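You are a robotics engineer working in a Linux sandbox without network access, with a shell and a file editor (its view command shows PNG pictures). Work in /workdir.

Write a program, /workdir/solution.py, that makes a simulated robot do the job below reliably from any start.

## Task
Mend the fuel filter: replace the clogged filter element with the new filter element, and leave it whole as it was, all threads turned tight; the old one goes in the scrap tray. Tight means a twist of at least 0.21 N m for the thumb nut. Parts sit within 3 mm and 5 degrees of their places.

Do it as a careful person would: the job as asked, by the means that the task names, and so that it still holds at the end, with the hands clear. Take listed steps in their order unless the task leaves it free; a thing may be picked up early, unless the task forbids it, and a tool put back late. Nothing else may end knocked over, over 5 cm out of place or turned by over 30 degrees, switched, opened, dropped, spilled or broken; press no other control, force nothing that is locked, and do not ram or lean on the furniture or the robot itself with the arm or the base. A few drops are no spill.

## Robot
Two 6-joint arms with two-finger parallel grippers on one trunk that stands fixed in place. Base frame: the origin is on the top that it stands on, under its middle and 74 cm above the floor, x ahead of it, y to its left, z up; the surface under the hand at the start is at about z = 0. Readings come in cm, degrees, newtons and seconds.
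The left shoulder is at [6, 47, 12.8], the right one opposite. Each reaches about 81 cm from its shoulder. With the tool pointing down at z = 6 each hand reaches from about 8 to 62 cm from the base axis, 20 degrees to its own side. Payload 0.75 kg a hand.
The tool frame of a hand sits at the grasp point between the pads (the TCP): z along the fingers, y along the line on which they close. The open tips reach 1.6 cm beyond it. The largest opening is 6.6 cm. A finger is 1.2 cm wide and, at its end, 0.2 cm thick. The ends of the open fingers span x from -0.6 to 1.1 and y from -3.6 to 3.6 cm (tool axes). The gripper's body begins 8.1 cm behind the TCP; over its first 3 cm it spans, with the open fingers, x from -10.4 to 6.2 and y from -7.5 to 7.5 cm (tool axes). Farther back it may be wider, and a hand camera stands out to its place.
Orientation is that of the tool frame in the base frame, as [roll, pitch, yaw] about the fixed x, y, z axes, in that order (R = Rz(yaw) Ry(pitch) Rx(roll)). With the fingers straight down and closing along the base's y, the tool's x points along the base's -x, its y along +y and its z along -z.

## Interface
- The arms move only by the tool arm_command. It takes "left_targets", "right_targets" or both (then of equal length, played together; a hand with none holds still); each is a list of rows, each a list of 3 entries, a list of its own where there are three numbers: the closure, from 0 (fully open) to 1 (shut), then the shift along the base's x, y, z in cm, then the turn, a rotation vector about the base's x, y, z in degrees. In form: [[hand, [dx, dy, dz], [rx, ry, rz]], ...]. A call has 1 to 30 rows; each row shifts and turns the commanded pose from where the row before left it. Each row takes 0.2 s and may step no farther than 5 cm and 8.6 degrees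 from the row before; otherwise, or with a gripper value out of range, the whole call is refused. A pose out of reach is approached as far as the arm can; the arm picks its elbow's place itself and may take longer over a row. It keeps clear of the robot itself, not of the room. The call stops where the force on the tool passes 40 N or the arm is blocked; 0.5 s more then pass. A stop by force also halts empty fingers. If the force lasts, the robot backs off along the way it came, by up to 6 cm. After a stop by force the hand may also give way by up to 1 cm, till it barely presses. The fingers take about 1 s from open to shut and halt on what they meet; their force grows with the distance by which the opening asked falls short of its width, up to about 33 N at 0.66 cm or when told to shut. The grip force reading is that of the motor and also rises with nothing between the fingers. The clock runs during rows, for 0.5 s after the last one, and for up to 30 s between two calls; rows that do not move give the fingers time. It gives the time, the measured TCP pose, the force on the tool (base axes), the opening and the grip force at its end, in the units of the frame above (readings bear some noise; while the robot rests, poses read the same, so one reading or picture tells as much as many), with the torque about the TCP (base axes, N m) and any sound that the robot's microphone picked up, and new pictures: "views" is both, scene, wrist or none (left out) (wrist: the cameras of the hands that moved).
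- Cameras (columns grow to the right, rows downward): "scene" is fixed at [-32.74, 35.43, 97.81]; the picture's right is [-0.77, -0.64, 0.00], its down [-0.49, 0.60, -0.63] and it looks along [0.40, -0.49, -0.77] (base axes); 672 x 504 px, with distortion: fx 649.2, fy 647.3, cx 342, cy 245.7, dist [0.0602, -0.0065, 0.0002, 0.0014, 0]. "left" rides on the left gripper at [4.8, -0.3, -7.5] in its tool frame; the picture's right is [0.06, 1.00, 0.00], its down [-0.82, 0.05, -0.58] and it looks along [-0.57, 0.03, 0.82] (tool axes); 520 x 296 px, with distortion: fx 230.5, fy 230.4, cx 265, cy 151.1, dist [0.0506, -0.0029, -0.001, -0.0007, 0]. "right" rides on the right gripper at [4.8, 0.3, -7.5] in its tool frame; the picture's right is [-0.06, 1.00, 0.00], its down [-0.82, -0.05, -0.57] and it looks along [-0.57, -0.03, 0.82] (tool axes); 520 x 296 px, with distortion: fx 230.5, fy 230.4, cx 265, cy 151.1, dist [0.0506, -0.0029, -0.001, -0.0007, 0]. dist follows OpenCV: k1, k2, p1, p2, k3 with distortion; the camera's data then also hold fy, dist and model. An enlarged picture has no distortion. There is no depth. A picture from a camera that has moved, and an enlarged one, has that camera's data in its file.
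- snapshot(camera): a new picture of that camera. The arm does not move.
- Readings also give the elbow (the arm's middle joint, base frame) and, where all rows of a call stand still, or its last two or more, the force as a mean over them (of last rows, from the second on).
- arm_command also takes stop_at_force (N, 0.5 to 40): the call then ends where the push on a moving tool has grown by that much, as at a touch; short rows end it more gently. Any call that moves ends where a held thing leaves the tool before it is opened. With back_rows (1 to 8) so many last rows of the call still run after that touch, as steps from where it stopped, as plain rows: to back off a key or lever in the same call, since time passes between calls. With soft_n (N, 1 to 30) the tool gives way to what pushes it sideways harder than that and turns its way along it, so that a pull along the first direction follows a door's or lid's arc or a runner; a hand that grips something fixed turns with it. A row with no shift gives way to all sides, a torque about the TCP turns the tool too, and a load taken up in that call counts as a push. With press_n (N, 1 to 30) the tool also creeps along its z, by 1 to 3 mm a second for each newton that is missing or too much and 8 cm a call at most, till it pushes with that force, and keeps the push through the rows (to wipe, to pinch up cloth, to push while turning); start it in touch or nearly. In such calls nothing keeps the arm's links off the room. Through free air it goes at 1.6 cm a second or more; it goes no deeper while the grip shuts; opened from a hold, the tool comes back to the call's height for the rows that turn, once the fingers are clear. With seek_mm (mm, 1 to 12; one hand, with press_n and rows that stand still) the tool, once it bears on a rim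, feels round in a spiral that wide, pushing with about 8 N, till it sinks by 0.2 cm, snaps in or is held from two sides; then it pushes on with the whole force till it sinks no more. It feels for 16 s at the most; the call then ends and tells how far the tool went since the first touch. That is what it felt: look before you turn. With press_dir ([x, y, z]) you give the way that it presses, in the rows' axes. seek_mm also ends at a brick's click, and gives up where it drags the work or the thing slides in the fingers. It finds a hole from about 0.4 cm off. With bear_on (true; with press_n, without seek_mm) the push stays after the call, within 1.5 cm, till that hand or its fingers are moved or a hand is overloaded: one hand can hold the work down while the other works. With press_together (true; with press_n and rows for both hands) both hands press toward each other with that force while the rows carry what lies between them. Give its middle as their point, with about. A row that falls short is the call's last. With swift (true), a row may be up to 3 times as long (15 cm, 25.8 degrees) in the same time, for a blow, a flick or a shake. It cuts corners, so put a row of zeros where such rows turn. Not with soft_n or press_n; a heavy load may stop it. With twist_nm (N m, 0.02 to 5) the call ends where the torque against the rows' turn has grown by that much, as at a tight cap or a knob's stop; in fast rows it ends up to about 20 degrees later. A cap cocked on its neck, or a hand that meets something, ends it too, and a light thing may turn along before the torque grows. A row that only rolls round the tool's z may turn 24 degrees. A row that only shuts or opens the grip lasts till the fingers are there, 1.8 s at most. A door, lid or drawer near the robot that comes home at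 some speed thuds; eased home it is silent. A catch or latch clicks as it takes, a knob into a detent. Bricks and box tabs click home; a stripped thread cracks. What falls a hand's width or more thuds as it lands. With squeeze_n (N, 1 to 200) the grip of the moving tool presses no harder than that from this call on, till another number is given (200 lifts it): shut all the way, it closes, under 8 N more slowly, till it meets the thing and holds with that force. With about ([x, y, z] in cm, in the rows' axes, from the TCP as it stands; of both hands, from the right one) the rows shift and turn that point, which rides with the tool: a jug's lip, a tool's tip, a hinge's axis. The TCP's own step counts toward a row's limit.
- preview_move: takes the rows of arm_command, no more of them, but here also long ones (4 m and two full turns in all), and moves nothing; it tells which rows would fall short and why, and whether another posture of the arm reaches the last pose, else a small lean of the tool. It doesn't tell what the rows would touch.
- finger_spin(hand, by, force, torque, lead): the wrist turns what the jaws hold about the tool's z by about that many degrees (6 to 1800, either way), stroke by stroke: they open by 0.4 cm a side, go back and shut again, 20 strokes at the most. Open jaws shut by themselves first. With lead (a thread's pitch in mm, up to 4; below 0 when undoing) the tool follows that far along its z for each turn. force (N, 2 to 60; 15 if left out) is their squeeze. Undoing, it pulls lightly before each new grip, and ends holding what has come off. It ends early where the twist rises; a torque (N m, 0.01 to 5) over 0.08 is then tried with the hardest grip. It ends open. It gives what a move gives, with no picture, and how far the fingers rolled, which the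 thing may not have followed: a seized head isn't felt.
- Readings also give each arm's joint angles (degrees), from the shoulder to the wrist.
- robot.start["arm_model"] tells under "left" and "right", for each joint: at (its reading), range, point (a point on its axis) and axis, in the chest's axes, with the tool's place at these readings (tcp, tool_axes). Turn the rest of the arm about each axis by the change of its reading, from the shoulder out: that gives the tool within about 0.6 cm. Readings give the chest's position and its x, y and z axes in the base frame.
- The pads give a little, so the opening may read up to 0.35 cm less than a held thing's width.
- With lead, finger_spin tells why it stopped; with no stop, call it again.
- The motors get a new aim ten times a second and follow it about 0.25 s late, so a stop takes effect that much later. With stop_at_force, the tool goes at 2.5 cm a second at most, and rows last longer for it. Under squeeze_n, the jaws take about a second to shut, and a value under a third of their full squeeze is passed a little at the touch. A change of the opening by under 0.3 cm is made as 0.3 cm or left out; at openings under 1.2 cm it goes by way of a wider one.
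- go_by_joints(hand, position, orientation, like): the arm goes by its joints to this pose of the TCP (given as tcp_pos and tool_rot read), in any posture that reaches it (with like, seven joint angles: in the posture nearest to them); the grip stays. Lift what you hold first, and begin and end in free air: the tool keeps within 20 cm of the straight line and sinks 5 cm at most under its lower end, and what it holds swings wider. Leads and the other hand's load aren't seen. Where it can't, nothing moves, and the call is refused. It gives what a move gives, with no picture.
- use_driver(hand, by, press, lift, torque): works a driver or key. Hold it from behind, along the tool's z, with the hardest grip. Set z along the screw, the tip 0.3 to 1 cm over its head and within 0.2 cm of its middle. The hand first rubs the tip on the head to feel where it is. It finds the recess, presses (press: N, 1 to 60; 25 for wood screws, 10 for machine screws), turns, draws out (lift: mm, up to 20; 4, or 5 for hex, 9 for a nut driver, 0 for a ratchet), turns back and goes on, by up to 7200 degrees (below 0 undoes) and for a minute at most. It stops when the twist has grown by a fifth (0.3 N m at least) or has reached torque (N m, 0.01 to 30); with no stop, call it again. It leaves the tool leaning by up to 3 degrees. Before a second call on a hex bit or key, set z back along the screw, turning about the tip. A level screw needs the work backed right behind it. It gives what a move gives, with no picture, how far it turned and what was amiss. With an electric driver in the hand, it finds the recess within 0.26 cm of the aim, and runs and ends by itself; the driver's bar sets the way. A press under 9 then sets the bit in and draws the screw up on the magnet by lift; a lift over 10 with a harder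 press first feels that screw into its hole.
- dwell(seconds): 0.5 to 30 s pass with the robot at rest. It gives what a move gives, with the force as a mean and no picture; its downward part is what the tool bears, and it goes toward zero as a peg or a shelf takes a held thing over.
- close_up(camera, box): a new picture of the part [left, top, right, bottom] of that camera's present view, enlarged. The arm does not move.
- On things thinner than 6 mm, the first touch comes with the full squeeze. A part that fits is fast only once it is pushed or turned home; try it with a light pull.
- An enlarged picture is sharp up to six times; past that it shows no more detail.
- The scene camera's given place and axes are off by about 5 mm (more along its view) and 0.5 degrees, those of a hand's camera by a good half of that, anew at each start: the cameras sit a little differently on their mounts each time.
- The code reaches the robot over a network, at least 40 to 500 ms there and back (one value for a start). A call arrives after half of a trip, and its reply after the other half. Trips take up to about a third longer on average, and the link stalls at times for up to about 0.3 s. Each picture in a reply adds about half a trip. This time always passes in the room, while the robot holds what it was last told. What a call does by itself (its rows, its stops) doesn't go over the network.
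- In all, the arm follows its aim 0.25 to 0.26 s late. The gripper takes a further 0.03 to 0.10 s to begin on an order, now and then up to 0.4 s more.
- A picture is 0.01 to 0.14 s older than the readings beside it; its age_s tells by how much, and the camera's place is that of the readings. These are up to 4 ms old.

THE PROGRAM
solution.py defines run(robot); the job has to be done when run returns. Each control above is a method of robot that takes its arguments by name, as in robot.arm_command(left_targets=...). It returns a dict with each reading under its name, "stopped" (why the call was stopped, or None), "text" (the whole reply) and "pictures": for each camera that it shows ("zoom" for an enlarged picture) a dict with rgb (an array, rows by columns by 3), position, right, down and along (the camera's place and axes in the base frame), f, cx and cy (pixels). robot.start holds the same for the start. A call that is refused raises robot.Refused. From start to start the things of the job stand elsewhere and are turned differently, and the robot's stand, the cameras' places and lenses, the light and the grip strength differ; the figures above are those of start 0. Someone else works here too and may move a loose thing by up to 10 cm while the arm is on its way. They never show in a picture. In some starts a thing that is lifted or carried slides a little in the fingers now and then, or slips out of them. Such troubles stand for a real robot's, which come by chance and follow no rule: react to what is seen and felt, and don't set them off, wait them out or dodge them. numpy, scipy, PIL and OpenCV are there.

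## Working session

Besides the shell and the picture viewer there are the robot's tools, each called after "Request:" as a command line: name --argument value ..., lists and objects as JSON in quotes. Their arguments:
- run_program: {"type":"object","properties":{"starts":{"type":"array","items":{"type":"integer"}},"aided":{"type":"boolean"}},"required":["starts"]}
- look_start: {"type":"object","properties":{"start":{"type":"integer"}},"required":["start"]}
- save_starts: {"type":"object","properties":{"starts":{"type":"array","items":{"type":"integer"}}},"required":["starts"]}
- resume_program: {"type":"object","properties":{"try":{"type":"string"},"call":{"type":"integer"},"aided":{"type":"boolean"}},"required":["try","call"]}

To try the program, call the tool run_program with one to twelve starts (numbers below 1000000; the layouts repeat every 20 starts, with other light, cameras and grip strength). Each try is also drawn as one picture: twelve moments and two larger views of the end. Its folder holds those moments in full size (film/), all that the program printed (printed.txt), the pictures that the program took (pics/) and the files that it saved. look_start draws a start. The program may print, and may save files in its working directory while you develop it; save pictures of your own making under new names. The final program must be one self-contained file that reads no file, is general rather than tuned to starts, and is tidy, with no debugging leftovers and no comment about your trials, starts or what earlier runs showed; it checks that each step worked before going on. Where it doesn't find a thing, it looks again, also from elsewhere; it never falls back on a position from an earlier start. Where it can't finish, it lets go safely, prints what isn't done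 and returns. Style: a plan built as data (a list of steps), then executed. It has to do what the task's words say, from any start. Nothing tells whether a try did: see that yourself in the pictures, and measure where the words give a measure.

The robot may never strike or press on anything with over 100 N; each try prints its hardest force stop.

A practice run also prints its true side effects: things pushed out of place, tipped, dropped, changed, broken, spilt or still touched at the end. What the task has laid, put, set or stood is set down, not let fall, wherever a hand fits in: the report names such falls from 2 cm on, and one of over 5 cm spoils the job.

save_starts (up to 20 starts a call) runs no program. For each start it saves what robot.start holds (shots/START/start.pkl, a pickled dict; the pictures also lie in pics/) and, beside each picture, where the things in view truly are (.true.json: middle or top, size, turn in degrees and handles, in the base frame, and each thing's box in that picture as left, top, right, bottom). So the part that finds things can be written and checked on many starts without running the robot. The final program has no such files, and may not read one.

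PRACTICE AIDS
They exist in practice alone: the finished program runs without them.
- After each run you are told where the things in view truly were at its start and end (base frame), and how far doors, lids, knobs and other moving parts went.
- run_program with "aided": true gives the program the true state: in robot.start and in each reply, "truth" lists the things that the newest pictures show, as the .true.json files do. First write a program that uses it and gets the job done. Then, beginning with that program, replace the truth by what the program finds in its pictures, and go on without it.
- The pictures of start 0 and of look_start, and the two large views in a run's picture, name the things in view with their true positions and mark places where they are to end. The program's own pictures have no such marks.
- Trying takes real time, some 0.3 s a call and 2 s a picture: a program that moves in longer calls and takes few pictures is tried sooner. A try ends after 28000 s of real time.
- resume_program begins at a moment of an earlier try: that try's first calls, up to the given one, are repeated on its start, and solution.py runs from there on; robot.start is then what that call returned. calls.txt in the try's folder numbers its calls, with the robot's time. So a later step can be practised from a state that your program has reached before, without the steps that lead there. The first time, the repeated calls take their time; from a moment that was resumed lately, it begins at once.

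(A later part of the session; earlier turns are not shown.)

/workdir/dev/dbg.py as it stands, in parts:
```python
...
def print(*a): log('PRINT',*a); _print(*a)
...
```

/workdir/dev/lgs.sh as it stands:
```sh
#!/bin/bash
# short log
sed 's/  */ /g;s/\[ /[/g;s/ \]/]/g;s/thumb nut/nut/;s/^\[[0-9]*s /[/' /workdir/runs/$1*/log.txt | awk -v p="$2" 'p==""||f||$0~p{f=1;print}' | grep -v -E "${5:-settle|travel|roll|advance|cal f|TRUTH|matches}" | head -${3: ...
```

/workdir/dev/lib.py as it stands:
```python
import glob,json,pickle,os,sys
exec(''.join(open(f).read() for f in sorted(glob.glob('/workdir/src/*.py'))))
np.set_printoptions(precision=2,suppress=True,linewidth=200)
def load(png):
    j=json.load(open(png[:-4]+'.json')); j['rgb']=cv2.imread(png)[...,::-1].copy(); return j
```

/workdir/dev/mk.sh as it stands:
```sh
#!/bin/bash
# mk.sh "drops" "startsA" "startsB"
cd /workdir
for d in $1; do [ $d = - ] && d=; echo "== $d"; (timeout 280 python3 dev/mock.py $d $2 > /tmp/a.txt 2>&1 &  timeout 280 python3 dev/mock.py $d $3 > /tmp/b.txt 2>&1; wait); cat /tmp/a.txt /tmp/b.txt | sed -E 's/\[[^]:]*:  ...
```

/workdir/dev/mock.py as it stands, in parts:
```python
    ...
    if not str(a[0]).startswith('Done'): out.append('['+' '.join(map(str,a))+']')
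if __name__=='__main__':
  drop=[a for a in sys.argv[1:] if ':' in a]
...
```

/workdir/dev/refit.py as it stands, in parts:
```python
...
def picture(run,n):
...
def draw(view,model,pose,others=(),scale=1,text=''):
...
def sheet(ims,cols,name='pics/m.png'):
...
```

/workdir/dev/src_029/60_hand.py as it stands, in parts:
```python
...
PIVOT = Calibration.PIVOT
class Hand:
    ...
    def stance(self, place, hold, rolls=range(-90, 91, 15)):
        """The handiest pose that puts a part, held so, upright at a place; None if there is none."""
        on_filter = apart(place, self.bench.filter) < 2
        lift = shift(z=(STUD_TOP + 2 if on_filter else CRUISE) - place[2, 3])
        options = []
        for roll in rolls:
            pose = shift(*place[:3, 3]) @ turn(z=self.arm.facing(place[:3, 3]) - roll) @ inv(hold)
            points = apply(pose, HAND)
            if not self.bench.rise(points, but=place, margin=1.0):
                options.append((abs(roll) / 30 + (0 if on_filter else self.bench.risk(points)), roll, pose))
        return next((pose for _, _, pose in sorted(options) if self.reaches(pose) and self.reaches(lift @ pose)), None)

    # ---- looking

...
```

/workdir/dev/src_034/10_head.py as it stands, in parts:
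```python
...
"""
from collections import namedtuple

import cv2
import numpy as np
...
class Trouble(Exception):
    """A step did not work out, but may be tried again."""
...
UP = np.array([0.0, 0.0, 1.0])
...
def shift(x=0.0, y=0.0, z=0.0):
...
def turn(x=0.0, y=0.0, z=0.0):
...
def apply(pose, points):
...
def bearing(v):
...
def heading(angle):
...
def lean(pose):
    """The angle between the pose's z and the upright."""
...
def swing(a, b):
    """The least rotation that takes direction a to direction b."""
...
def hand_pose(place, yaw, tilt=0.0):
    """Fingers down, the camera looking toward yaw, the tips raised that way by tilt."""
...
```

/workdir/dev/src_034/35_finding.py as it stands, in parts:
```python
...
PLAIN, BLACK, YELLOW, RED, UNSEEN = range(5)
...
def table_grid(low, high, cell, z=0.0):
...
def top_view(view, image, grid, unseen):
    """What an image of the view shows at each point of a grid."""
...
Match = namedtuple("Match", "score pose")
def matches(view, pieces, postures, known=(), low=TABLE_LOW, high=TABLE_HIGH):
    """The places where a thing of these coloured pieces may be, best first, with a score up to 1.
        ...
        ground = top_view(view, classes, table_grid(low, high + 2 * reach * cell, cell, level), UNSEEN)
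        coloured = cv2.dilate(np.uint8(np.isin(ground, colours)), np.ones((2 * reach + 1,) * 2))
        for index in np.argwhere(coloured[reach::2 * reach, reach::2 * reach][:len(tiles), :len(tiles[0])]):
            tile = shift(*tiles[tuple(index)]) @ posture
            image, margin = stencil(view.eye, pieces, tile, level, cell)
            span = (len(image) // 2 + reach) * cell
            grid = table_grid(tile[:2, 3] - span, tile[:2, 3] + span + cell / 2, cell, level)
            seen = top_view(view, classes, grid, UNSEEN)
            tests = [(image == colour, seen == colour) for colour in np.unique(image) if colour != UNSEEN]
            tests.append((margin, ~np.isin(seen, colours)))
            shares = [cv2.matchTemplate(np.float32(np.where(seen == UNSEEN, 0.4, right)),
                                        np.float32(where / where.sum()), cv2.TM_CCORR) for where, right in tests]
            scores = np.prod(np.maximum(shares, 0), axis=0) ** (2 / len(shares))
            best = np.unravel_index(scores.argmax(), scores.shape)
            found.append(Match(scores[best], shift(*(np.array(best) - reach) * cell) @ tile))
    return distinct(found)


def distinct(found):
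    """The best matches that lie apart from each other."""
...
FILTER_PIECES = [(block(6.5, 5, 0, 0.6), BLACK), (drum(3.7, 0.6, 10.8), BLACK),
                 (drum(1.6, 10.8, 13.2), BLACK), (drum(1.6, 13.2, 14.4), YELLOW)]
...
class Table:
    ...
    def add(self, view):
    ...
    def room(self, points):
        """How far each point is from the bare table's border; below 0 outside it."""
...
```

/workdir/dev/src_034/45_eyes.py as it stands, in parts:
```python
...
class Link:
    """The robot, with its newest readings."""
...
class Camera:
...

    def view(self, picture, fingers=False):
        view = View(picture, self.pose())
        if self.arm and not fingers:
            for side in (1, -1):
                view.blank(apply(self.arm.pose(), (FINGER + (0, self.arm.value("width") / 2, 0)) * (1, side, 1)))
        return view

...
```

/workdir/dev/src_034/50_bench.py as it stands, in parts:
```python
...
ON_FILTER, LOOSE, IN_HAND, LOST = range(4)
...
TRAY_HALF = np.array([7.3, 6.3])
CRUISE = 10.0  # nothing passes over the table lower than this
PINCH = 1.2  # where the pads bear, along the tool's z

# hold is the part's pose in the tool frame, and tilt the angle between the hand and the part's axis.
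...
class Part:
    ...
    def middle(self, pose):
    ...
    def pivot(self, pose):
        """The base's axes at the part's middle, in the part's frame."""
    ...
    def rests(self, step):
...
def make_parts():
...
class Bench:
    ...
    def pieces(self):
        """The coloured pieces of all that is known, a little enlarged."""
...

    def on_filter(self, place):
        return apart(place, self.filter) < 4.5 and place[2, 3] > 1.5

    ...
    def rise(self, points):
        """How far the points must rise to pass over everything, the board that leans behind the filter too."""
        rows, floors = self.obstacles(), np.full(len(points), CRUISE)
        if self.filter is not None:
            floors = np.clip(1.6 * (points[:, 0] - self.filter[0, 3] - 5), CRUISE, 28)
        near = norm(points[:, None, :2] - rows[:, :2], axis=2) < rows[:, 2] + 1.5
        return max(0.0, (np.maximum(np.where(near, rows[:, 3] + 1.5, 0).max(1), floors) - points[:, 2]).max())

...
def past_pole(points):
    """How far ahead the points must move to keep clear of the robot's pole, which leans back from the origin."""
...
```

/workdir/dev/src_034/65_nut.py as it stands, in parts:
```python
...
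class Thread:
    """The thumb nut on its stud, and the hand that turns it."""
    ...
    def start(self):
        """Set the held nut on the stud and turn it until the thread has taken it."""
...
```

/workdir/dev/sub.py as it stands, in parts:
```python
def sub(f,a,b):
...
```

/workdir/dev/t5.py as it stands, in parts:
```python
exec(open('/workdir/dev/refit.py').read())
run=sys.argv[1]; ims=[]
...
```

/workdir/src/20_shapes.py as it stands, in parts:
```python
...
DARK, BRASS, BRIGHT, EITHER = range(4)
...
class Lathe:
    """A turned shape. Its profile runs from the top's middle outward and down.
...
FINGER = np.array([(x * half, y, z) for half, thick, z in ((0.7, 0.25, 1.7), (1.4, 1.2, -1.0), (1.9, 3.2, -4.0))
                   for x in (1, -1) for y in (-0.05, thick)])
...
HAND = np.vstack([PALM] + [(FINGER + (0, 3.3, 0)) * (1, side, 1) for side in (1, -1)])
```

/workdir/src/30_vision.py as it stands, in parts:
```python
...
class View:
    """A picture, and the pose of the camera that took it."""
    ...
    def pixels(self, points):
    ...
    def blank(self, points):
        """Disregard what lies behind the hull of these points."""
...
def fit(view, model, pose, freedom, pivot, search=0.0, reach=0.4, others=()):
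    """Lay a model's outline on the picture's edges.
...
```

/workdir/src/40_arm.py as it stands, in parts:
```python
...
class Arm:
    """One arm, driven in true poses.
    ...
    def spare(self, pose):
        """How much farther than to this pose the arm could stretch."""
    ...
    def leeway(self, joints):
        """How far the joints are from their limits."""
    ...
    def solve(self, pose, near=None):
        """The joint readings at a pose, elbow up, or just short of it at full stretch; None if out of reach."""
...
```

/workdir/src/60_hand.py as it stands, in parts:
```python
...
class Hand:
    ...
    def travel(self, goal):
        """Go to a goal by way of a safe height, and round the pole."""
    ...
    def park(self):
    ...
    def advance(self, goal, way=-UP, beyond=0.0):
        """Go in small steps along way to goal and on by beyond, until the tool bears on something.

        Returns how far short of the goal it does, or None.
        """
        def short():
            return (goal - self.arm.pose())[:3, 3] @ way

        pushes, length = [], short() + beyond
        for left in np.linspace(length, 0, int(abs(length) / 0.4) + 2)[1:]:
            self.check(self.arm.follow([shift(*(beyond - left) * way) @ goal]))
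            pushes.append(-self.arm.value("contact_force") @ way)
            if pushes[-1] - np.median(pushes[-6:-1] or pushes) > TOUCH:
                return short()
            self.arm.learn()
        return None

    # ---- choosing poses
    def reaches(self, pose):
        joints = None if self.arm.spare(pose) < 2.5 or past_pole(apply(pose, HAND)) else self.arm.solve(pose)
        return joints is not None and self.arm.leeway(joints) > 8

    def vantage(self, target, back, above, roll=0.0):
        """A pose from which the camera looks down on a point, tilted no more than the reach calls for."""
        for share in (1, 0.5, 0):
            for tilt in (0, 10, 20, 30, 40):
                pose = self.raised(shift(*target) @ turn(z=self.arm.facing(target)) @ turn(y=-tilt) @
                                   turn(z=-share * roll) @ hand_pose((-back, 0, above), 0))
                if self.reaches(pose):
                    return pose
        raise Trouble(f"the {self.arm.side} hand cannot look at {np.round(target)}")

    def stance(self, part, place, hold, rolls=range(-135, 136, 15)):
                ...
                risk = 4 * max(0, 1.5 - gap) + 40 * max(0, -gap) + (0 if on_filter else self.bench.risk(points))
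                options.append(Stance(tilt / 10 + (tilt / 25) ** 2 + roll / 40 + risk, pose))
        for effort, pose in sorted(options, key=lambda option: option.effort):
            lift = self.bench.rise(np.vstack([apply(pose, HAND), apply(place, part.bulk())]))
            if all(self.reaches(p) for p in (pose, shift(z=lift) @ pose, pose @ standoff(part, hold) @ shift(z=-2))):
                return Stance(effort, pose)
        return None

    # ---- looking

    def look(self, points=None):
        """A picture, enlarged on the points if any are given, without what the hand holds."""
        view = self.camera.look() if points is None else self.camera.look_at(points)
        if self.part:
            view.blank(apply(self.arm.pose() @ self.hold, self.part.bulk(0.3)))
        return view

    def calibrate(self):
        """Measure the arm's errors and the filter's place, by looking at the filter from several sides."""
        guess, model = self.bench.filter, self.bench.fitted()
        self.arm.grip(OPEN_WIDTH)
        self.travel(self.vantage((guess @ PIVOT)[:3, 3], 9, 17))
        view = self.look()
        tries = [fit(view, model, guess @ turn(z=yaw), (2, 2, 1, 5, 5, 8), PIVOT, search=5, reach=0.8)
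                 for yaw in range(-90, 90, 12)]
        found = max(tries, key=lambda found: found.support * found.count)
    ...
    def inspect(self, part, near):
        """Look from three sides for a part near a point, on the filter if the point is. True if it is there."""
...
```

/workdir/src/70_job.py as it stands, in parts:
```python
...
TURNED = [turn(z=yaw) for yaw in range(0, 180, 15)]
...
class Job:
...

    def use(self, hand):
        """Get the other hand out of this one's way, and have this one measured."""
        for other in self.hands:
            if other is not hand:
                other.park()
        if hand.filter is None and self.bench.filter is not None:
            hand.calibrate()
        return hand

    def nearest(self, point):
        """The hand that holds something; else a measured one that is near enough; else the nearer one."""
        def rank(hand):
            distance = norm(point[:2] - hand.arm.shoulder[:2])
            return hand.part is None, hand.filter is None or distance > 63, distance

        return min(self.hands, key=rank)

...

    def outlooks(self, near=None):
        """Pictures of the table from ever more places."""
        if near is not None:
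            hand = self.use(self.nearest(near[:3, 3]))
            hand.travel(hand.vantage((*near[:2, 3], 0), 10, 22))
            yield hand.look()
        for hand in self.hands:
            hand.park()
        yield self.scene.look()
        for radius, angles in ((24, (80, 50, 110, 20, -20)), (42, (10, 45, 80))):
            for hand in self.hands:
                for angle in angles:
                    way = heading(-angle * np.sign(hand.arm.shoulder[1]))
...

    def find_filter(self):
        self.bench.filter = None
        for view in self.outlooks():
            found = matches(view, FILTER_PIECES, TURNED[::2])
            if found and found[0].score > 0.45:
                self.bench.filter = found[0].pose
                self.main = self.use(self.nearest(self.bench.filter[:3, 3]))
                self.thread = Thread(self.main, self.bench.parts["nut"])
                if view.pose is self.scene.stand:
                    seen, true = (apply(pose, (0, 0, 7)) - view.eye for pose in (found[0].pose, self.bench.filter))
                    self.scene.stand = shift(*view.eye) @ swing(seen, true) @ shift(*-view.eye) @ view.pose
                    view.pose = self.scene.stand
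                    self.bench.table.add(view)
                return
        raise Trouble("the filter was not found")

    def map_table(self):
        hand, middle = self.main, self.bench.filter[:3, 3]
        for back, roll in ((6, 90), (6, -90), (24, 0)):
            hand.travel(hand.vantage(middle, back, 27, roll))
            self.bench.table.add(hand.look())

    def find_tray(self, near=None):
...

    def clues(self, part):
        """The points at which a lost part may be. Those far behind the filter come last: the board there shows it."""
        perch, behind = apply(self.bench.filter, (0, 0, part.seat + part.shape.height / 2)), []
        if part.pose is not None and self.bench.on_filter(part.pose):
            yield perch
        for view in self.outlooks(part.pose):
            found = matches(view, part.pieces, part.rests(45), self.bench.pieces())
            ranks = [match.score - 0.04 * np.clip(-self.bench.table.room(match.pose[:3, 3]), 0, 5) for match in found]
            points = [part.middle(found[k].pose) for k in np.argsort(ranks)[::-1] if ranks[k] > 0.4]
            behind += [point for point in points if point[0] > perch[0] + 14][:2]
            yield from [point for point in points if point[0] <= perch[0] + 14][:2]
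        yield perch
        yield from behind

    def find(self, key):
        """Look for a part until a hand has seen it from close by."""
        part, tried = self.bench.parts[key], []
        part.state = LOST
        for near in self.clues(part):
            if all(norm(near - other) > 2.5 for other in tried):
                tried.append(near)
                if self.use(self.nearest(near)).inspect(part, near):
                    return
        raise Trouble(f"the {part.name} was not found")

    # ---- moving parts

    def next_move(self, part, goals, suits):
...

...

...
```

```bash
cd /workdir && grep -h SOUND runs/035_*/log.txt | cut -d']' -f2- | sort | uniq -c | sort -rn | head; grep -n "vantage" src/*.py dev/dbg.py dev/mock.py; python3 - <<'E'
exec(open('/workdir/dev/tfind.py').read().split("if __name__")[0])
s=pickle.load(open('/workdir/shots/0/start.pkl','rb'))
class R: start=s
L=Link(R()); arms=[Arm(L,k) for k in('left','right')]
grid=table_grid((-15,-70),(64,70),1.0)
def cover(poses):
    tot=np.zeros(grid.shape[:2],int)
    for a,p in poses:
        assert a.solve(p) is not None,p
        v=View(s['pictures'][a.side],p@a.mount)
        for side in (1,-1): v.blank(apply(p,(FINGER+(0,3.3,0))*(1,side,1)))
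        seen=top_view(v,np.ones_like(v.blind),grid,0)&(norm(grid-v.eye,axis=2)<60)
        tot+=cv2.erode(np.uint8(seen),np.ones((5,5)))
    return tot
def P(spec):
    out=[]
    for a in arms:
        for radius,angle,roll in spec:
            sg=np.sign(a.shoulder[1]); way=heading(-angle*sg); p=hand_pose(a.shoulder*(1,1,0)+radius*way+31*UP,bearing(way)+roll*sg); out.append((a,p))
    print(len(out),'max x',max(apply(p,HAND)[:,0].max() for a,p in out),'pole',max(past_pole(apply(p,HAND)) for a,p in out))
    return out
A=cover(P([(24,a,0) for a in (80,50,110,20,-20)]+[(42,a,0) for a in (45,80)]))
B=cover(P([(r,a,k) for r,a in ((26,85),(26,30),(26,-20),(42,50)) for k in (0,100,-100)]))
C=cover(P([(r,a,k) for r,a in ((28,85),(28,0),(40,50)) for k in (0,110,-110)]))
im=np.hstack([np.pad(np.minimum(x[::-1,::-1],4)*60,2,constant_values=255) for x in (A,B,C)]).astype(np.uint8); cv2.imwrite('pics/m.png',cv2.resize(im,None,fx=3,fy=3,interpolation=0))
E
```

```text
      3  SOUND heard thud
src/60_hand.py:97:    def vantage(self, target, back, above, roll=0.0):
src/60_hand.py:139:        self.travel(self.vantage((guess @ PIVOT)[:3, 3], 9, 17))
src/60_hand.py:149:            self.travel(self.vantage((calibration.filter @ PIVOT)[:3, 3], back, above, roll))
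src/60_hand.py:171:            self.travel(self.vantage(near, 9, 18, roll))
src/60_hand.py:214:            self.travel(self.vantage((self.filter @ PIVOT)[:3, 3], 5, 11, roll))
src/70_job.py:39:            hand.travel(hand.vantage((*near[:2, 3], 0), 10, 22))
src/70_job.py:71:            hand.travel(hand.vantage(middle, back, 27, roll))
14 max x 45.192515196230794 pole 0.0
24 max x 42.39504424992957 pole 0.0
18 max x 44.41879951849606 pole 0.0
```

View /workdir/pics/m.png

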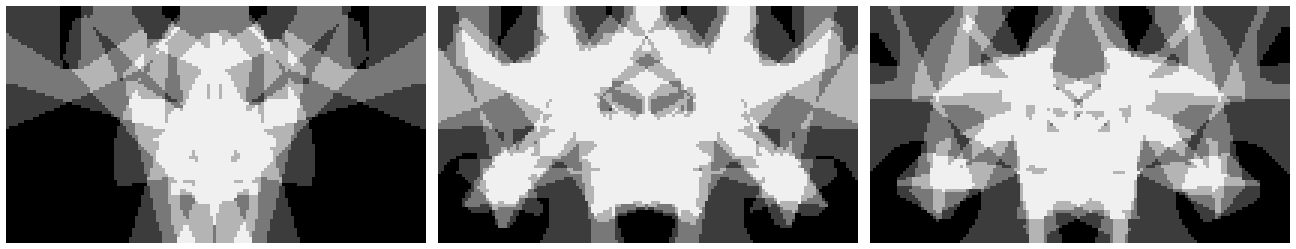

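```bash
cd /workdir && python3 - <<'E'
exec(open('dev/sub.py').read())
import re
f='src/60_hand.py'
sub(f,'''        joints = None if self.arm.spare(pose) < 2.5 or past_pole(apply(pose, HAND)) else self.arm.solve(pose)
        return joints is not None and self.arm.leeway(joints) > 8
''','''        points = apply(pose, HAND)
        if self.arm.spare(pose) < 2.5 or past_pole(points) or self.bench.behind(points).max() > WALL:
            return False
        joints = self.arm.solve(pose)
        return joints is not None and self.arm.leeway(joints) > 8
''')
sub(f,'''    def vantage(self, target, back, above, roll=0.0):
        """A pose from which the camera looks down on a point, tilted no more than the reach calls for."""
''','''    def vantage(self, target, back=9.0, above=18.0, roll=0.0):
        """A pose from which the camera looks down on a point, tilted no more than the reach calls for; or None."""
''')
sub(f,'''        raise Trouble(f"the {self.arm.side} hand cannot look at {np.round(target)}")
''','''        return None
''')
sub(f,'''    # ---- looking

''','''    # ---- looking

    def watch(self, target, *args, **kwargs):
        """Go to a vantage over a point."""
        pose = self.vantage(target, *args, **kwargs)
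        if pose is None:
            raise Trouble(f"the {self.arm.side} hand cannot look at {np.round(target)}")
        self.travel(pose)

''')
sub(f,'self.travel(self.vantage((guess @ PIVOT)[:3, 3], 9, 17))','self.watch((guess @ PIVOT)[:3, 3], 9, 17)')
sub(f,'self.travel(self.vantage((calibration.filter @ PIVOT)[:3, 3], back, above, roll))','self.watch((calibration.filter @ PIVOT)[:3, 3], back, above, roll)')
sub(f,'self.travel(self.vantage(near, 9, 18, roll))','self.watch(near, roll=roll)')
sub(f,'self.travel(self.vantage((self.filter @ PIVOT)[:3, 3], 5, 11, roll))','self.watch((self.filter @ PIVOT)[:3, 3], 5, 11, roll)')
f='src/50_bench.py'
sub(f,'''CRUISE = 10.0  # nothing passes over the table lower than this
''','''CRUISE = 10.0  # nothing passes over the table lower than this
BOARD, WALL = 14.0, 39.0  # this far behind the filter, the instruction board or the wall may be met
''')
sub(f,'''    def on_filter(self, place):
''','''    def behind(self, points):
        """How far points lie behind the filter."""
        return np.asarray(points)[..., 0] - self.filter[0, 3]

    def on_filter(self, place):
''')
sub(f,"np.clip(1.6 * (points[:, 0] - self.filter[0, 3] - 5), CRUISE, 28)","np.clip(1.6 * (self.behind(points) - 5), CRUISE, 28)")
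f='src/35_finding.py'
sub(f,'''            tests = [(image == colour, seen == colour) for colour in np.unique(image) if colour != UNSEEN]
''','''            tests = [(image == colour, seen == colour) for colour in set(colours)
                     if (image == colour).sum() > 0.06 * (image != UNSEEN).sum()]
''')
f='src/70_job.py'
s=open(f).read()
a=s.index('    def use(self, hand):'); b=s.index('    def nearest(')
s=s[:a]+'''    def make_way(self, hand=None):
        """Park all hands but this one."""
        for other in self.hands:
            if other is not hand:
                other.park()

    def use(self, hand):
        """Get a hand ready for fine work."""
        self.make_way(hand)
        if hand.filter is None:
            hand.calibrate()
        return hand

'''+s[b:]
a=s.index('    def outlooks('); b=s.index('    def find_filter(')
s=s[:a]+'''    def round_filter(self):
        """Pictures of the table on all sides of the filter."""
        for back, roll in ((6, 90), (6, -90), (24, 0)):
            self.use(self.main).watch(self.bench.filter[:3, 3], back, 27, roll)
            yield self.main.look()

    def outlooks(self, near=None):
        """Pictures of the table from ever more places."""
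        if near is not None:
            hand = self.use(self.nearest(near[:3, 3]))
            if hand.vantage((*near[:2, 3], 0), 10, 22) is not None:
                hand.watch((*near[:2, 3], 0), 10, 22)
                yield hand.look()
        self.make_way()
        yield self.scene.look()
        if self.main:
            yield from self.round_filter()
        for (radius, angle), hand in product(((28, 85), (40, 50), (28, 0)), self.hands):
            inward = -angle * np.sign(hand.arm.shoulder[1])
            for roll in (110, 0, -110):
                self.make_way(hand)
                hand.travel(hand_pose(hand.arm.shoulder * (1, 1, 0) + radius * heading(inward) + 31 * UP, inward + roll))
                yield hand.look()
            yield self.scene.look()

'''+s[b:]
open(f,'w').write(s)
sub(f,'''        hand, middle = self.main, self.bench.filter[:3, 3]
        for back, roll in ((6, 90), (6, -90), (24, 0)):
            hand.travel(hand.vantage(middle, back, 27, roll))
            self.bench.table.add(hand.look())
''','''        for view in self.round_filter():
            self.bench.table.add(view)
''')
s=open(f).read()
a=s.index('    def clues('); b=s.index('    # ---- moving parts')
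s=s[:a]+'''    def clues(self, part):
        """The points at which a lost part may be. Faint ones, and those that may be on the board, come last."""
        bench, later = self.bench, []
        perch = apply(bench.filter, (0, 0, part.seat + part.shape.height / 2))
        if part.pose is not None and bench.on_filter(part.pose):
            yield perch
        for view in self.outlooks(part.pose):
            found = [Match(match.score - 0.04 * np.clip(-bench.table.room(match.pose[:3, 3]), 0, 5), match.pose)
                     for match in matches(view, part.pieces, part.rests(45), bench.pieces())]
            good = [match for match in distinct(found) if match.score > 0.4 and bench.behind(match.pose[:3, 3]) < BOARD]
            yield from [part.middle(match.pose) for match in good[:2]]
            later += found
        yield perch
        yield from [part.middle(match.pose) for match in distinct(later)[:12]]

    def find(self, key):
        """Look for a part until a hand has seen it from close by."""
        part, tried = self.bench.parts[key], []
        part.state = LOST
        for near in self.clues(part):
            if all(norm(near - other) > 2.5 for other in tried) and self.nearest(near).vantage(near) is not None:
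                tried.append(near)
                if self.use(self.nearest(near)).inspect(part, near):
                    return
        raise Trouble(f"the {part.name} was not found")

'''+s[b:]
open(f,'w').write(s)
sub('src/10_head.py','from collections import namedtuple\n','from collections import namedtuple\nfrom itertools import product\n')
sub(f,"        self.bench.filter = None\n        for view","        self.bench.filter, self.main = None, None\n        for view")
E
cat src/*.py | awk 'length>120{print NR": "$0}'; python3 dev/tfind.py $(seq 0 19) 2>&1 | cut -c1-170
```

```text
1543:                 hand.travel(hand_pose(hand.arm.shoulder * (1, 1, 0) + radius * heading(inward) + 31 * UP, inward + roll))
 0 | 0.64(1.0)/0.41 ---------/0.24 ---------/0.25 | 0.80(1.3)/0.25 ---------/---- ---------/0.25 | 0.85(1.1)/0.42 ---------/---- ---------/---- 5s
 1 | 0.70(1.8)/0.39 0.42(1.0)/0.22 0.53(1.2)/0.25 | 0.68(1.9)/0.27 0.25(2.7)/0.30 0.76(1.1)/0.48 | 0.89(1.3)/0.49 0.69(1.4)/0.46 0.29(0.2)/0.28 8s
 2 | 0.78(0.6)/0.31 0.37(1.1)/0.25 0.54(1.9)/0.23 | 0.82(0.6)/0.28 0.23(2.1)/0.28 0.65(1.5)/0.42 | 0.81(1.1)/0.50 0.63(1.7)/0.46 0.31(2.6)/0.27 6s
 3 | 0.70(0.3)/0.29 ---------/0.25 0.30(1.1)/0.36 | 0.81(0.5)/0.29 ---------/0.20 ---------/0.50 | 0.86(0.3)/0.48 0.28(2.7)/0.27 0.31(3.8)/0.26 6s
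 4 | 0.75(0.4)/0.26 0.42(0.3)/0.22 ---------/0.23 | 0.81(0.5)/0.30 ---------/0.30 ---------/---- | 0.85(0.3)/0.48 0.66(0.5)/0.44 ---------/---- 6s
 5 | 0.73(1.0)/0.38 ---------/0.22 ---------/0.26 | 0.78(1.6)/0.25 ---------/---- ---------/0.49 | 0.87(1.6)/0.48 ---------/---- ---------/---- 6s
 6 | 0.76(0.6)/0.32 0.44(1.2)/0.22 0.57(1.0)/0.21 | 0.87(0.6)/0.28 ---------/0.31 0.53(1.2)/0.36 | 0.83(0.9)/0.51 0.69(0.9)/0.47 0.41(1.0)/0.37 7s
 7 | 0.59(0.5)/0.47 ---------/0.31 ---------/0.25 | 0.50(0.9)/0.27 ---------/---- ---------/0.31 | 0.86(0.8)/0.40 ---------/---- ---------/0.21 6s
 8 | 0.68(1.7)/0.28 ---------/0.22 ---------/0.30 | 0.79(1.2)/0.29 ---------/0.20 ---------/0.33 | 0.82(2.3)/0.39 ---------/---- ---------/---- 6s
 9 | 0.75(0.9)/0.30 ---------/0.24 0.31(0.8)/0.23 | 0.75(0.9)/0.28 ---------/0.20 ---------/0.27 | 0.83(0.9)/0.48 0.23(1.3)/0.21 0.27(1.9)/0.25 6s
10 | 0.74(1.0)/0.33 0.23(2.8)/0.22 0.56(1.2)/0.23 | 0.87(0.3)/0.28 ---------/0.21 0.72(0.9)/0.44 | 0.80(1.3)/0.48 0.54(2.1)/0.36 0.37(1.3)/0.33 8s
11 | 0.71(1.2)/0.29 0.38(1.8)/0.21 0.54(2.1)/0.24 | 0.35(1.4)/0.31 0.71(2.7)/0.33 0.66(1.6)/0.49 | 0.86(1.0)/0.49 0.68(2.1)/0.34 0.36(2.6)/0.33 6s
12 | 0.79(0.2)/0.26 0.57(2.9)/0.22 0.44(2.0)/0.23 | 0.80(0.6)/0.32 ---------/0.23 0.20(1.1)/0.42 | 0.78(0.5)/0.54 0.67(2.6)/0.43 0.26(2.1)/0.25 8s
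13 | 0.76(2.1)/0.22 ---------/0.33 ---------/0.26 | 0.83(2.3)/0.30 ---------/0.21 ---------/0.21 | 0.85(2.4)/0.45 ---------/---- ---------/0.25 5s
14 | 0.72(0.4)/0.26 ---------/0.25 ---------/0.30 | 0.73(0.5)/0.28 ---------/---- ---------/0.21 | 0.69(0.4)/0.55 ---------/---- ---------/---- 7s
15 | 0.72(1.3)/0.29 ---------/0.22 ---------/0.25 | 0.86(1.1)/0.27 ---------/---- ---------/0.29 | 0.69(2.1)/0.49 ---------/---- ---------/---- 7s
16 | 0.78(0.4)/0.26 ---------/0.31 ---------/0.27 | 0.83(0.6)/0.25 ---------/0.20 ---------/0.21 | 0.85(0.4)/0.40 ---------/---- ---------/---- 6s
17 | 0.77(1.5)/0.26 ---------/0.21 0.61(2.2)/0.23 | 0.80(1.9)/0.26 ---------/---- ---------/0.28 | 0.88(1.5)/0.49 ---------/0.30 0.22(1.8)/0.46 6s
18 | 0.76(1.2)/0.29 ---------/0.22 ---------/0.26 | 0.83(1.3)/0.25 ---------/---- ---------/0.24 | 0.85(1.2)/0.43 ---------/---- ---------/---- 7s
19 | 0.66(1.4)/0.25 ---------/---- ---------/---- | ---------/0.26 ---------/---- ---------/0.21 | 0.83(0.8)/0.46 ---------/---- ---------/---- 4s
```

```bash
cd /workdir && python3 - <<'E'
exec(open('dev/sub.py').read())
sub('src/35_finding.py',"> 0.06 * (image != UNSEEN).sum()]","> min(60, 0.2 * (image != UNSEEN).sum())]")
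f='src/70_job.py'
sub(f,'''            inward = -angle * np.sign(hand.arm.shoulder[1])
            for roll in (110, 0, -110):
                self.make_way(hand)
                hand.travel(hand_pose(hand.arm.shoulder * (1, 1, 0) + radius * heading(inward) + 31 * UP, inward + roll))
''','''            yaw = -angle * np.sign(hand.arm.shoulder[1])
            for roll in (110, 0, -110):
                self.make_way(hand)
                hand.travel(hand_pose(hand.arm.shoulder * (1, 1, 0) + radius * heading(yaw) + 31 * UP, yaw + roll))
''')
s=open(f).read()
a=s.index('    def find_filter('); b=s.index('    def map_table(')
s=s[:a]+'''    def find_filter(self):
        for view in self.outlooks():
            found = matches(view, FILTER_PIECES, TURNED[::2])
            if found and found[0].score > 0.45:
                self.bench.filter = found[0].pose
                try:
                    self.main = self.use(self.nearest(self.bench.filter[:3, 3]))
                except Trouble as trouble:
                    print(f"Looking for the filter again: {trouble}")
                    continue
                self.thread = Thread(self.main, self.bench.parts["nut"])
                if view.pose is self.scene.stand:
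                    self.scene.correct(*(apply(pose, (0, 0, 7)) for pose in (found[0].pose, self.bench.filter)))
                    view.pose = self.scene.stand
                    self.bench.table.add(view)
                return
        raise Trouble("the filter was not found")

'''+s[b:]
open(f,'w').write(s)
sub('src/45_eyes.py','''    def view(self, picture, fingers=False):
''','''    def correct(self, seen, true):
        """Swing the fixed camera so that a point that it saw at seen is where it truly is."""
        eye = self.stand[:3, 3]
        self.stand = shift(*eye) @ swing(seen - eye, true - eye) @ shift(*-eye) @ self.stand

    def view(self, picture, fingers=False):
''')
E
cat src/*.py | awk 'length>120{print NR": "$0}'; python3 dev/tfind.py 0 3 7 11 16 19 2>&1 | cut -c1-170;  dev/mk.sh "-" "0 1 3" "5 19 16" 230
```

```text
 0 | 0.64(1.0)/0.41 ---------/0.24 ---------/0.25 | 0.80(1.3)/0.25 ---------/---- ---------/0.25 | 0.85(1.1)/0.42 ---------/---- ---------/---- 5s
 3 | 0.70(0.3)/0.29 ---------/0.25 0.30(1.1)/0.36 | 0.81(0.5)/0.29 ---------/0.20 ---------/0.50 | 0.86(0.3)/0.48 0.28(2.7)/0.27 0.31(3.8)/0.26 6s
 7 | 0.59(0.5)/0.47 ---------/0.31 ---------/0.25 | 0.50(0.9)/0.27 ---------/---- ---------/0.55 | 0.86(0.8)/0.40 ---------/---- ---------/0.21 6s
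11 | 0.71(1.2)/0.29 0.38(1.8)/0.21 0.54(2.1)/0.24 | 0.35(1.4)/0.31 0.71(2.7)/0.48 0.66(1.6)/0.49 | 0.86(1.0)/0.49 0.68(2.1)/0.34 0.36(2.6)/0.33 6s
16 | 0.78(0.4)/0.26 ---------/0.31 ---------/0.27 | 0.83(0.6)/0.25 ---------/0.20 ---------/0.21 | 0.85(0.4)/0.40 ---------/---- ---------/---- 5s
19 | 0.66(1.4)/0.25 ---------/---- ---------/---- | ---------/0.26 ---------/---- ---------/0.21 | 0.83(0.8)/0.46 ---------/---- ---------/---- 4s
== 
0 687s leaflet 9.0 pole 0.0 cpu 8 calr (0,-21) r0 (26,-20) r20 (15,10) r0 r0 r0
1 748s leaflet 9.0 pole 0.0 cpu 9 call calr (15,16) l0 (14,2) l0 (30,28) r20 l0 l0
3 682s leaflet 9.0 pole 0.0 cpu 8 calr (15,-26) r0 (27,-32) r20 (30,8) r0 r0 r0
5 703s leaflet 9.0 pole 0.0 cpu 8 calr (22,-30) r0 (-2,-18) r10 (20,4) r0 r0 r0
19 746s leaflet 9.0 pole 0.0 cpu 9 call (26,15) l0 (0,18) calr r10 (10,-18) l0 l0 l0
16 695s leaflet 9.0 pole 0.0 cpu 8 calr (-2,-20) r0 (21,-30) r20 (15,10) r0 r0 r0
```

```bash
cd /workdir && for s in 211 213 219; do echo "--- $s"; dev/lgs.sh 035_start$s 'slipped' 200 170 'settle|travel|roll|advance|cal f|measure|closed|hold|comes' | head -34; done
```

```text
--- 211
[#236] PRINT put the new element in: the new element slipped out of the fingers
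[#238] TRUTH moved new filter element [36.9 -11.9 4.1] -> [36.2 -13.1 4.1] tilt 0
[#238] matches [(0.82, [37.2, -12.9]), (0.33, [61.3, 16.6]), (0.28, [38.7, 27.6])]
[#244] judge [37.05 -12.99 4.1] lean 0 to -149 score 0.97 [0.98, 0.98, 0.95]
[#244] judge [38.22 -12.23 2.7] lean 88 to 56 score 0.2 [0.25, 0.29, 0.17]
[#244] judge [36.56 -12.06 2.7] lean 90 to 125 score 0.18 [0.17, 0.31, 0.29]
[#244] inspected new element [37.2 -12.9 4.1] True [37.05 -12.99 4.1] lean 0 to -149 true [36.2, -13.1, 4.1] tilt 0 yaw 94.0
[#244] next move new element right grip tilt 20 w 5.3 to [27.83 5.13 5.9] lean 0 to 0 goal cpu 0.7
[#319] released new element 0 [27.83 5.08 6.07] lean 0 to 11
[#322] TRUTH moved new filter element [26.6 5. 19.7] -> [27. 5. 5.9] tilt 0
[#322] seated new element True [(0.9, [0.05, 0.08, -0.05, -0.3, 0.22, -0.05]), (0.75, [-0.07, -0.08, -0.0, 1.4, -0.62, -0.0])] true [27.0, 5.0, 5.9] tilt 0 yaw 112.0
[#322] ===== put the cover on
[#322] next move cover left grip tilt 0 w 3.1 to [27.83 5.13 9.7] lean 0 to 0 goal cpu 0.6
[#369] released cover 0 [27.59 4.62 9.72] lean 0 to 135
[#372] TRUTH moved filter cover [26.9 4.9 18.7] -> [27. 5. 9.7] tilt 0
[#372] seated cover True [(0.83, [0.02, -0.06, -0.02, -0.0, 0.13, -0.03]), (0.77, [-0.05, -0.03, 0.07, 0.46, 0.24, 0.0])] true [27.0, 5.0, 9.7] tilt 0 yaw -96.0
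[#372] ===== start the nut on its thread
[#372] next move nut left grip tilt 0 w 3.1 to [27.83 5.13 14.8] lean 0 to 0 goal cpu 0.7
[#403] ===== turn the nut tight
[#510] TRUTH moved nut [26.8 5.1 16.5] -> [27. 5. 13.5] tilt 0
[#510] seated nut True [(0.78, [-0.02, -0.04, -0.01, 0.19, -0.22, 0.09]), (0.87, [0.07, -0.0, -0.03, 0.67, 0.26, 0.0])] true [27.0, 5.0, 13.5] tilt 0 yaw 56.0
[#510] ===== take the hands away
[#513] PRINT Done: the filter is whole and tight with the new element, and the old one is in the scrap tray.
--- 213
[#231] PRINT put the new element in: the new element slipped out of the fingers
[#233] TRUTH moved new filter element [21.4 -22.8 4.1] -> [21.5 -21.1 4.1] tilt 0
[#233] matches [(0.83, [21.6, -20.7]), (0.31, [16.2, 20.4]), (0.28, [57.3, -15.3])]
[#239] judge [21.39 -20.97 4.1] lean 0 to -133 score 0.97 [0.98, 0.98, 0.91]
[#239] judge [22.37 -21.15 2.7] lean 89 to 157 score 0.18 [0.31, 0.3, 0.2]
[#239] judge [22.08 -19.8 2.7] lean 91 to 58 score 0.15 [0.3, 0.33, 0.3]
[#239] inspected new element [21.6 -20.7 4.1] True [21.39 -20.97 4.1] lean 0 to -133 true [21.5, -21.1, 4.1] tilt 0 yaw 127.0
[#239] next move new element right grip tilt 0 w 5.3 to [11.73 -9.86 5.9] lean 0 to 0 goal cpu 0.6
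[#259] SOUND heard thud
[#260] released new element 3 [14.11 -12.43 20.43] lean 2 to -103
[#260] PRINT put the new element in: the new element slipped out of the fingers
[#262] TRUTH moved new filter element [21.5 -21.1 4.1] -> [16.6 -22.2 2.7] tilt 90
[#266] judge [12.3 -7.48 12.73] lean 3 to -98 score 0.22 [0.23, 0.14, 0.31]
[#266] inspected new element [11.73 -9.86 5.9] False true [16.6, -22.2, 2.7] tilt 90 yaw -176.0
[#268] matches [(0.4, [16.5, -26.0]), (0.26, [15.0, -17.1]), (0.25, [48.3, 7.2])]
[#270] matches [(0.6, [15.9, -26.3]), (0.32, [8.2, 10.2]), (0.31, [11.3, 38.2])]
[#277] judge [16.45 -22.02 2.7] lean 87 to 96 score 0.86 [0.93, 0.8, 0.78]
[#277] judge [15.86 -21.79 2.7] lean 90 to 61 score 0.21 [0.16, 0.21, 0.23]
[#277] judge [15.45 -22.27 2.7] lean 89 to 160 score 0.13 [0.15, 0.09, 0.31]
[#277] inspected new element [15.9 -22.2 2.7] True [16.45 -22.02 2.7] lean 87 to 96 true [16.6, -22.2, 2.7] tilt 90 yaw -176.0
[#277] next move new element right grip tilt -50 w 5.3 to [1.5 -28.5 4.1] lean 0 to 0 STOP cpu 3.8
[#315] released new element 1 [1.49 -28.54 4.07] lean 0 to 70
[#318] TRUTH moved new filter element [1.3 -28.3 7.5] -> [1.8 -28.7 4.1] tilt 0
[#322] judge [1.52 -28.59 4.1] lean 0 to -66 score 0.89 [0.95, 0.81, 0.92]
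[#322] judge [1.47 -27.29 2.7] lean 88 to 102 score 0.2 [0.26, 0.32, 0.25]
[#322] judge [1.52 -28.54 2.7] lean 90 to 22 score 0.14 [0.32, 0.2, 0.28]
[#322] inspected new element [1.49 -28.54 4.1] True [1.52 -28.59 4.1] lean 0 to -66 true [1.8, -28.7, 4.1] tilt 0 yaw 174.0
[#322] next move new element right grip tilt 0 w 5.3 to [11.73 -9.86 5.9] lean 0 to 0 goal cpu 0.6
[#382] released new element 0 [11.76 -9.86 5.93] lean 0 to -130
[#385] TRUTH moved new filter element [11.8 -10.1 20.] -> [12.1 -10. 5.9] tilt 0
[#385] seated new element True [(0.92, [0.02, 0.11, -0.02, -0.2, 0.18, -0.02]), (0.74, [0.02, -0.11, 0.03, 1.93, 0.19, -0.01])] true [12.1, -10.0, 5.9] tilt 0 yaw 151.0
[#385] ===== put the cover on
[#385] next move cover right grip tilt 0 w 3.1 to [11.73 -9.86 9.7] lean 0 to 0 goal cpu 0.7
[#446] released cover 0 [11.79 -9.81 9.73] lean 0 to -112
--- 219
[#121] PRINT set the nut aside: the thumb nut slipped out of the fingers
[#123] TRUTH moved nut [13. 5. 13.5] -> [25. -6. 1.6] tilt 90
[#123] matches [(0.82, [24.9, -6.0]), (0.35, [17.7, -22.2])]
[#129] judge [25.78 -6.39 1.61] lean 89 to -44 score 0.79 [0.9, 0.78, 0.8]
[#129] judge [26.22 -6.84 1.61] lean 90 to 137 score 0.51 [0.59, 0.48, 0.46]
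[#129] judge [26.24 -6.71 1.61] lean 90 to -93 score 0.39 [0.4, 0.4, 0.37]
[#129] inspected nut [25.8 -6. 1.61] True [25.78 -6.39 1.61] lean 89 to -44 true [25.0, -6.0, 1.6] tilt 90 yaw -134.0
[#129] next move nut right grip tilt 50 w 3.1 to [27. 6. 0.9] lean 0 to 0 goal cpu 6.5
[#145] calibrated right [13.09 5.57 0.] 89.66 true [13.0, 5.0, 9.7]
[#145] next move nut right grip tilt 50 w 3.1 to [27. 6. 0.9] lean 0 to 0 goal cpu 6.1
[#169] SOUND heard thud
[#170] released nut 3 [25.24 -5.55 12.21] lean 89 to -45
[#170] PRINT set the nut aside: the thumb nut slipped out of the fingers
[#173] TRUTH moved nut [25. -6. 1.6] -> [19.7 8.1 0.9] tilt 180
[#173] matches [(0.73, [20.7, 6.6]), (0.28, [14.1, -10.2]), (0.25, [5.7, -9.3])]
[#181] judge [20.5 7.61 0.9] lean 179 to 115 score 0.5 [0.49, 0.52, 0.0]
[#181] judge [20.5 7.62 0.9] lean 0 to 101 score 0.49 [0.55, 0.44, 0.0]
[#181] judge [20.66 7.9 1.61] lean 91 to -92 score 0.41 [0.42, 0.43, 0.38]
[#181] inspected nut [20.1 7.2 1.61] True [20.5 7.61 0.9] lean 179 to 115 true [19.7, 8.1, 0.9] tilt 180 yaw -105.0
[#181] next move nut right grip tilt 140 w 3.1 to [27. -3. 1.61] lean 90 to 90 STOP cpu 5.4
[#222] released nut 1 [27.09 -2.96 1.8] lean 90 to 90
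[#226] TRUTH moved nut [27.1 -3.7 3.1] -> [27.3 -3.5 1.6] tilt 90
[#230] judge [27.42 -3.13 1.61] lean 89 to 90 score 0.71 [0.49, 0.73, 0.73]
[#230] judge [27.46 -2.67 1.61] lean 88 to -96 score 0.39 [0.37, 0.4, 0.38]
[#230] judge [27.39 -2.74 1.61] lean 89 to 171 score 0.31 [0.3, 0.29, 0.46]
[#230] inspected nut [27.09 -2.96 1.61] True [27.42 -3.13 1.61] lean 89 to 90 true [27.3, -3.5, 1.6] tilt 90 yaw 0.0
[#230] next move nut left grip tilt -40 w 3.1 to [27. 7.5 0.9] lean 0 to 0 goal cpu 5.5
[#275] released nut 1 [26.88 7.45 0.95] lean 1 to 49
[#276] ===== set the cover aside
[#276] next move cover left grip tilt 0 w 3.1 to [24. 18. 2.9] lean 0 to 0 goal cpu 0.7
[#298] TRUTH moved nut [26.8 8.4 4.1] -> [25.8 7.8 0.9] tilt 0
[#310] released cover 1 [24.03 17.89 3.03] lean 0 to -44
[#311] ===== put the clogged element in the scrap tray
[#315] TRUTH moved filter cover [23.2 18.5 5.4] -> [23.1 18.3 2.9] tilt 0
```

```bash
cd /workdir && cat > dev/t6.py <<'E'
# t6.py inspect_pkl : show both orientations of the nut
exec(open('/workdir/dev/refit.py').read())
def load_inspect(f):
    d=pickle.load(open(f,'rb')); run=os.path.dirname(f); V=[]
    for n,pose,blind in d['views']:
        v=View(load(picture(run,n)),pose); v.blind=np.unpackbits(blind)[:v.blind.size].reshape(v.blind.shape)*255; V.append(v)
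    return d,V
if __name__=='__main__':
    d,V=load_inspect(sys.argv[1]); part=[p for p in make_parts().values() if p.name==d['part']][0]; ims=[]
    for pose in (d['best'],d['best']@part.centre@turn(y=180)@inv(part.centre)):
        for v in V:
            F=fit(v,[(part.shape,0)],pose,(2,2,.05,2,2,15),part.pivot(pose),2.0,.6)
            im=draw(v,[(part.shape,0)],F.pose,scale=2); c=(v.pixels(part.middle(pose))*2).astype(int); im=cv2.getRectSubPix(im,(400,360),(float(c[0]),float(c[1])))
            cv2.putText(im,f'{lean(pose):.0f} {F.support:.2f} {F.count}',(4,14),0,.5,(255,0,255)); ims.append(im)
    sheet(ims,3)
E
python3 dev/t6.py runs/035_start219/inspect_181.pkl
```

```text
(no output)
```

View /workdir/pics/m.png

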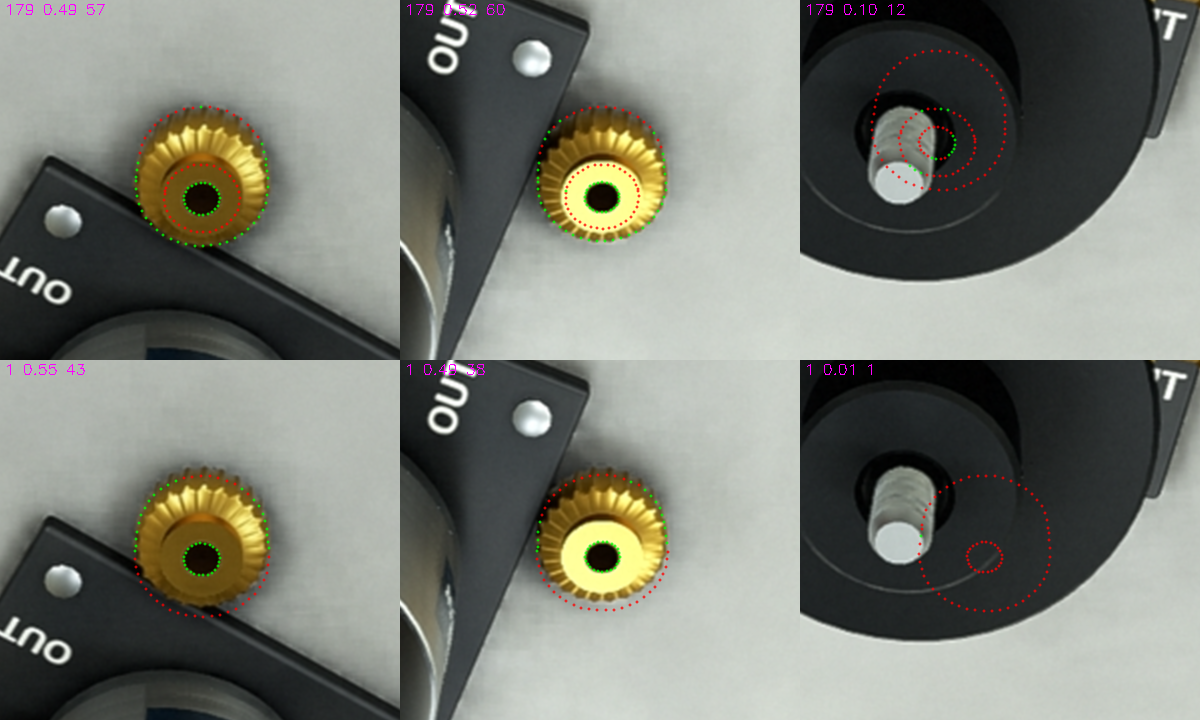

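```bash
cd /workdir && cat > /tmp/s.py <<'E'
exec(open('/workdir/dev/t6.py').read().split("if __name__")[0])
C=[]
for f in sorted(glob.glob('runs/03[345]*/inspect_*.pkl')):
    d,V=load_inspect(f)
    if d['part']=='thumb nut' and d['truth'] and norm(make_parts()['nut'].middle(d['best'])[:2]-d['truth']['centre'][:2])<2: C.append((f,d,V)); print(f,d['truth'].get('tilt'),round(lean(d['best'])))
part=make_parts()['nut']
def nut(r,h,ch,tone=EITHER):
    return Lathe((0.425, 0, None), (0.425, 1.8, None, BRASS), (1.526, 1.8, BRASS), (1.606, 1.72, BRASS),
            (1.606, h+ch, BRASS), *([(1.606-ch,h,BRASS)] if ch else []), (r, h, BRASS), (r, 0, BRASS, tone), (0.425, 0, None, DARK), (0.425, 1.8, None))
for r,h,ch in [(r,.58,0) for r in (.9,.95,1,1.05,1.1)]+[(1,h,ch) for h in (.5,.6,.7) for ch in (0,.08)]:
    S=nut(r,h,ch); o=[]
    for f,d,V in C:
        o.append(np.mean(sorted(fit(v,[(S,0)],d['best'],(2,2,.05,2,2,15),part.pivot(d['best']),1.0,.4).support for v in V)[-2:]))
    print(r,h,ch,np.array(o),round(np.mean(o),3))
E
python3 /tmp/s.py
```

```text
runs/034_start104/inspect_281.pkl 0 1
runs/034_start104/inspect_346.pkl 90 91
runs/034_start104/inspect_474.pkl 90 89
runs/034_start104/inspect_540.pkl 0 1
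runs/034_start104/inspect_566.pkl 0 1
runs/034_start109/inspect_256.pkl 90 90
runs/034_start109/inspect_327.pkl 90 90
runs/034_start109/inspect_349.pkl 90 90
runs/034_start109/inspect_377.pkl 90 90
runs/034_start109/inspect_398.pkl 90 90
runs/034_start109/inspect_440.pkl 90 90
runs/035_start219/inspect_129.pkl 90 89
runs/035_start219/inspect_181.pkl 180 179
runs/035_start219/inspect_230.pkl 90 89
0.9 0.58 0 [0.87 0.84 0.84 0.79 0.78 0.83 0.88 0.87 0.86 0.86 0.83 0.84 0.5  0.71] 0.807
0.95 0.58 0 [0.87 0.88 0.92 0.79 0.78 0.92 0.89 0.85 0.85 0.85 0.84 0.92 0.65 0.79] 0.843
1 0.58 0 [0.87 0.88 0.94 0.79 0.78 0.93 0.88 0.86 0.85 0.85 0.84 0.91 0.75 0.81] 0.852
1.05 0.58 0 [0.87 0.86 0.89 0.79 0.78 0.88 0.83 0.83 0.83 0.8  0.81 0.87 0.71 0.77] 0.823
1.1 0.58 0 [0.87 0.8  0.84 0.79 0.78 0.85 0.81 0.8  0.8  0.76 0.78 0.83 0.54 0.72] 0.784
1 0.5 0 [0.82 0.77 0.81 0.72 0.71 0.84 0.76 0.77 0.77 0.76 0.76 0.78 0.74 0.7 ] 0.764
1 0.5 0.08 [0.87 0.9  0.92 0.79 0.78 0.93 0.84 0.83 0.84 0.84 0.85 0.88 0.75 0.8 ] 0.843
1 0.6 0 [0.88 0.89 0.95 0.82 0.79 0.92 0.85 0.86 0.85 0.84 0.82 0.91 0.76 0.82] 0.856
1 0.6 0.08 [0.91 0.89 0.95 0.89 0.88 0.93 0.83 0.81 0.82 0.79 0.81 0.91 0.82 0.82] 0.861
1 0.7 0 [0.91 0.85 0.87 0.89 0.88 0.83 0.76 0.77 0.77 0.76 0.77 0.85 0.82 0.77] 0.822
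1 0.7 0.08 [0.92 0.81 0.84 0.91 0.91 0.8  0.7  0.7  0.71 0.71 0.7  0.81 0.82 0.73] 0.791
```

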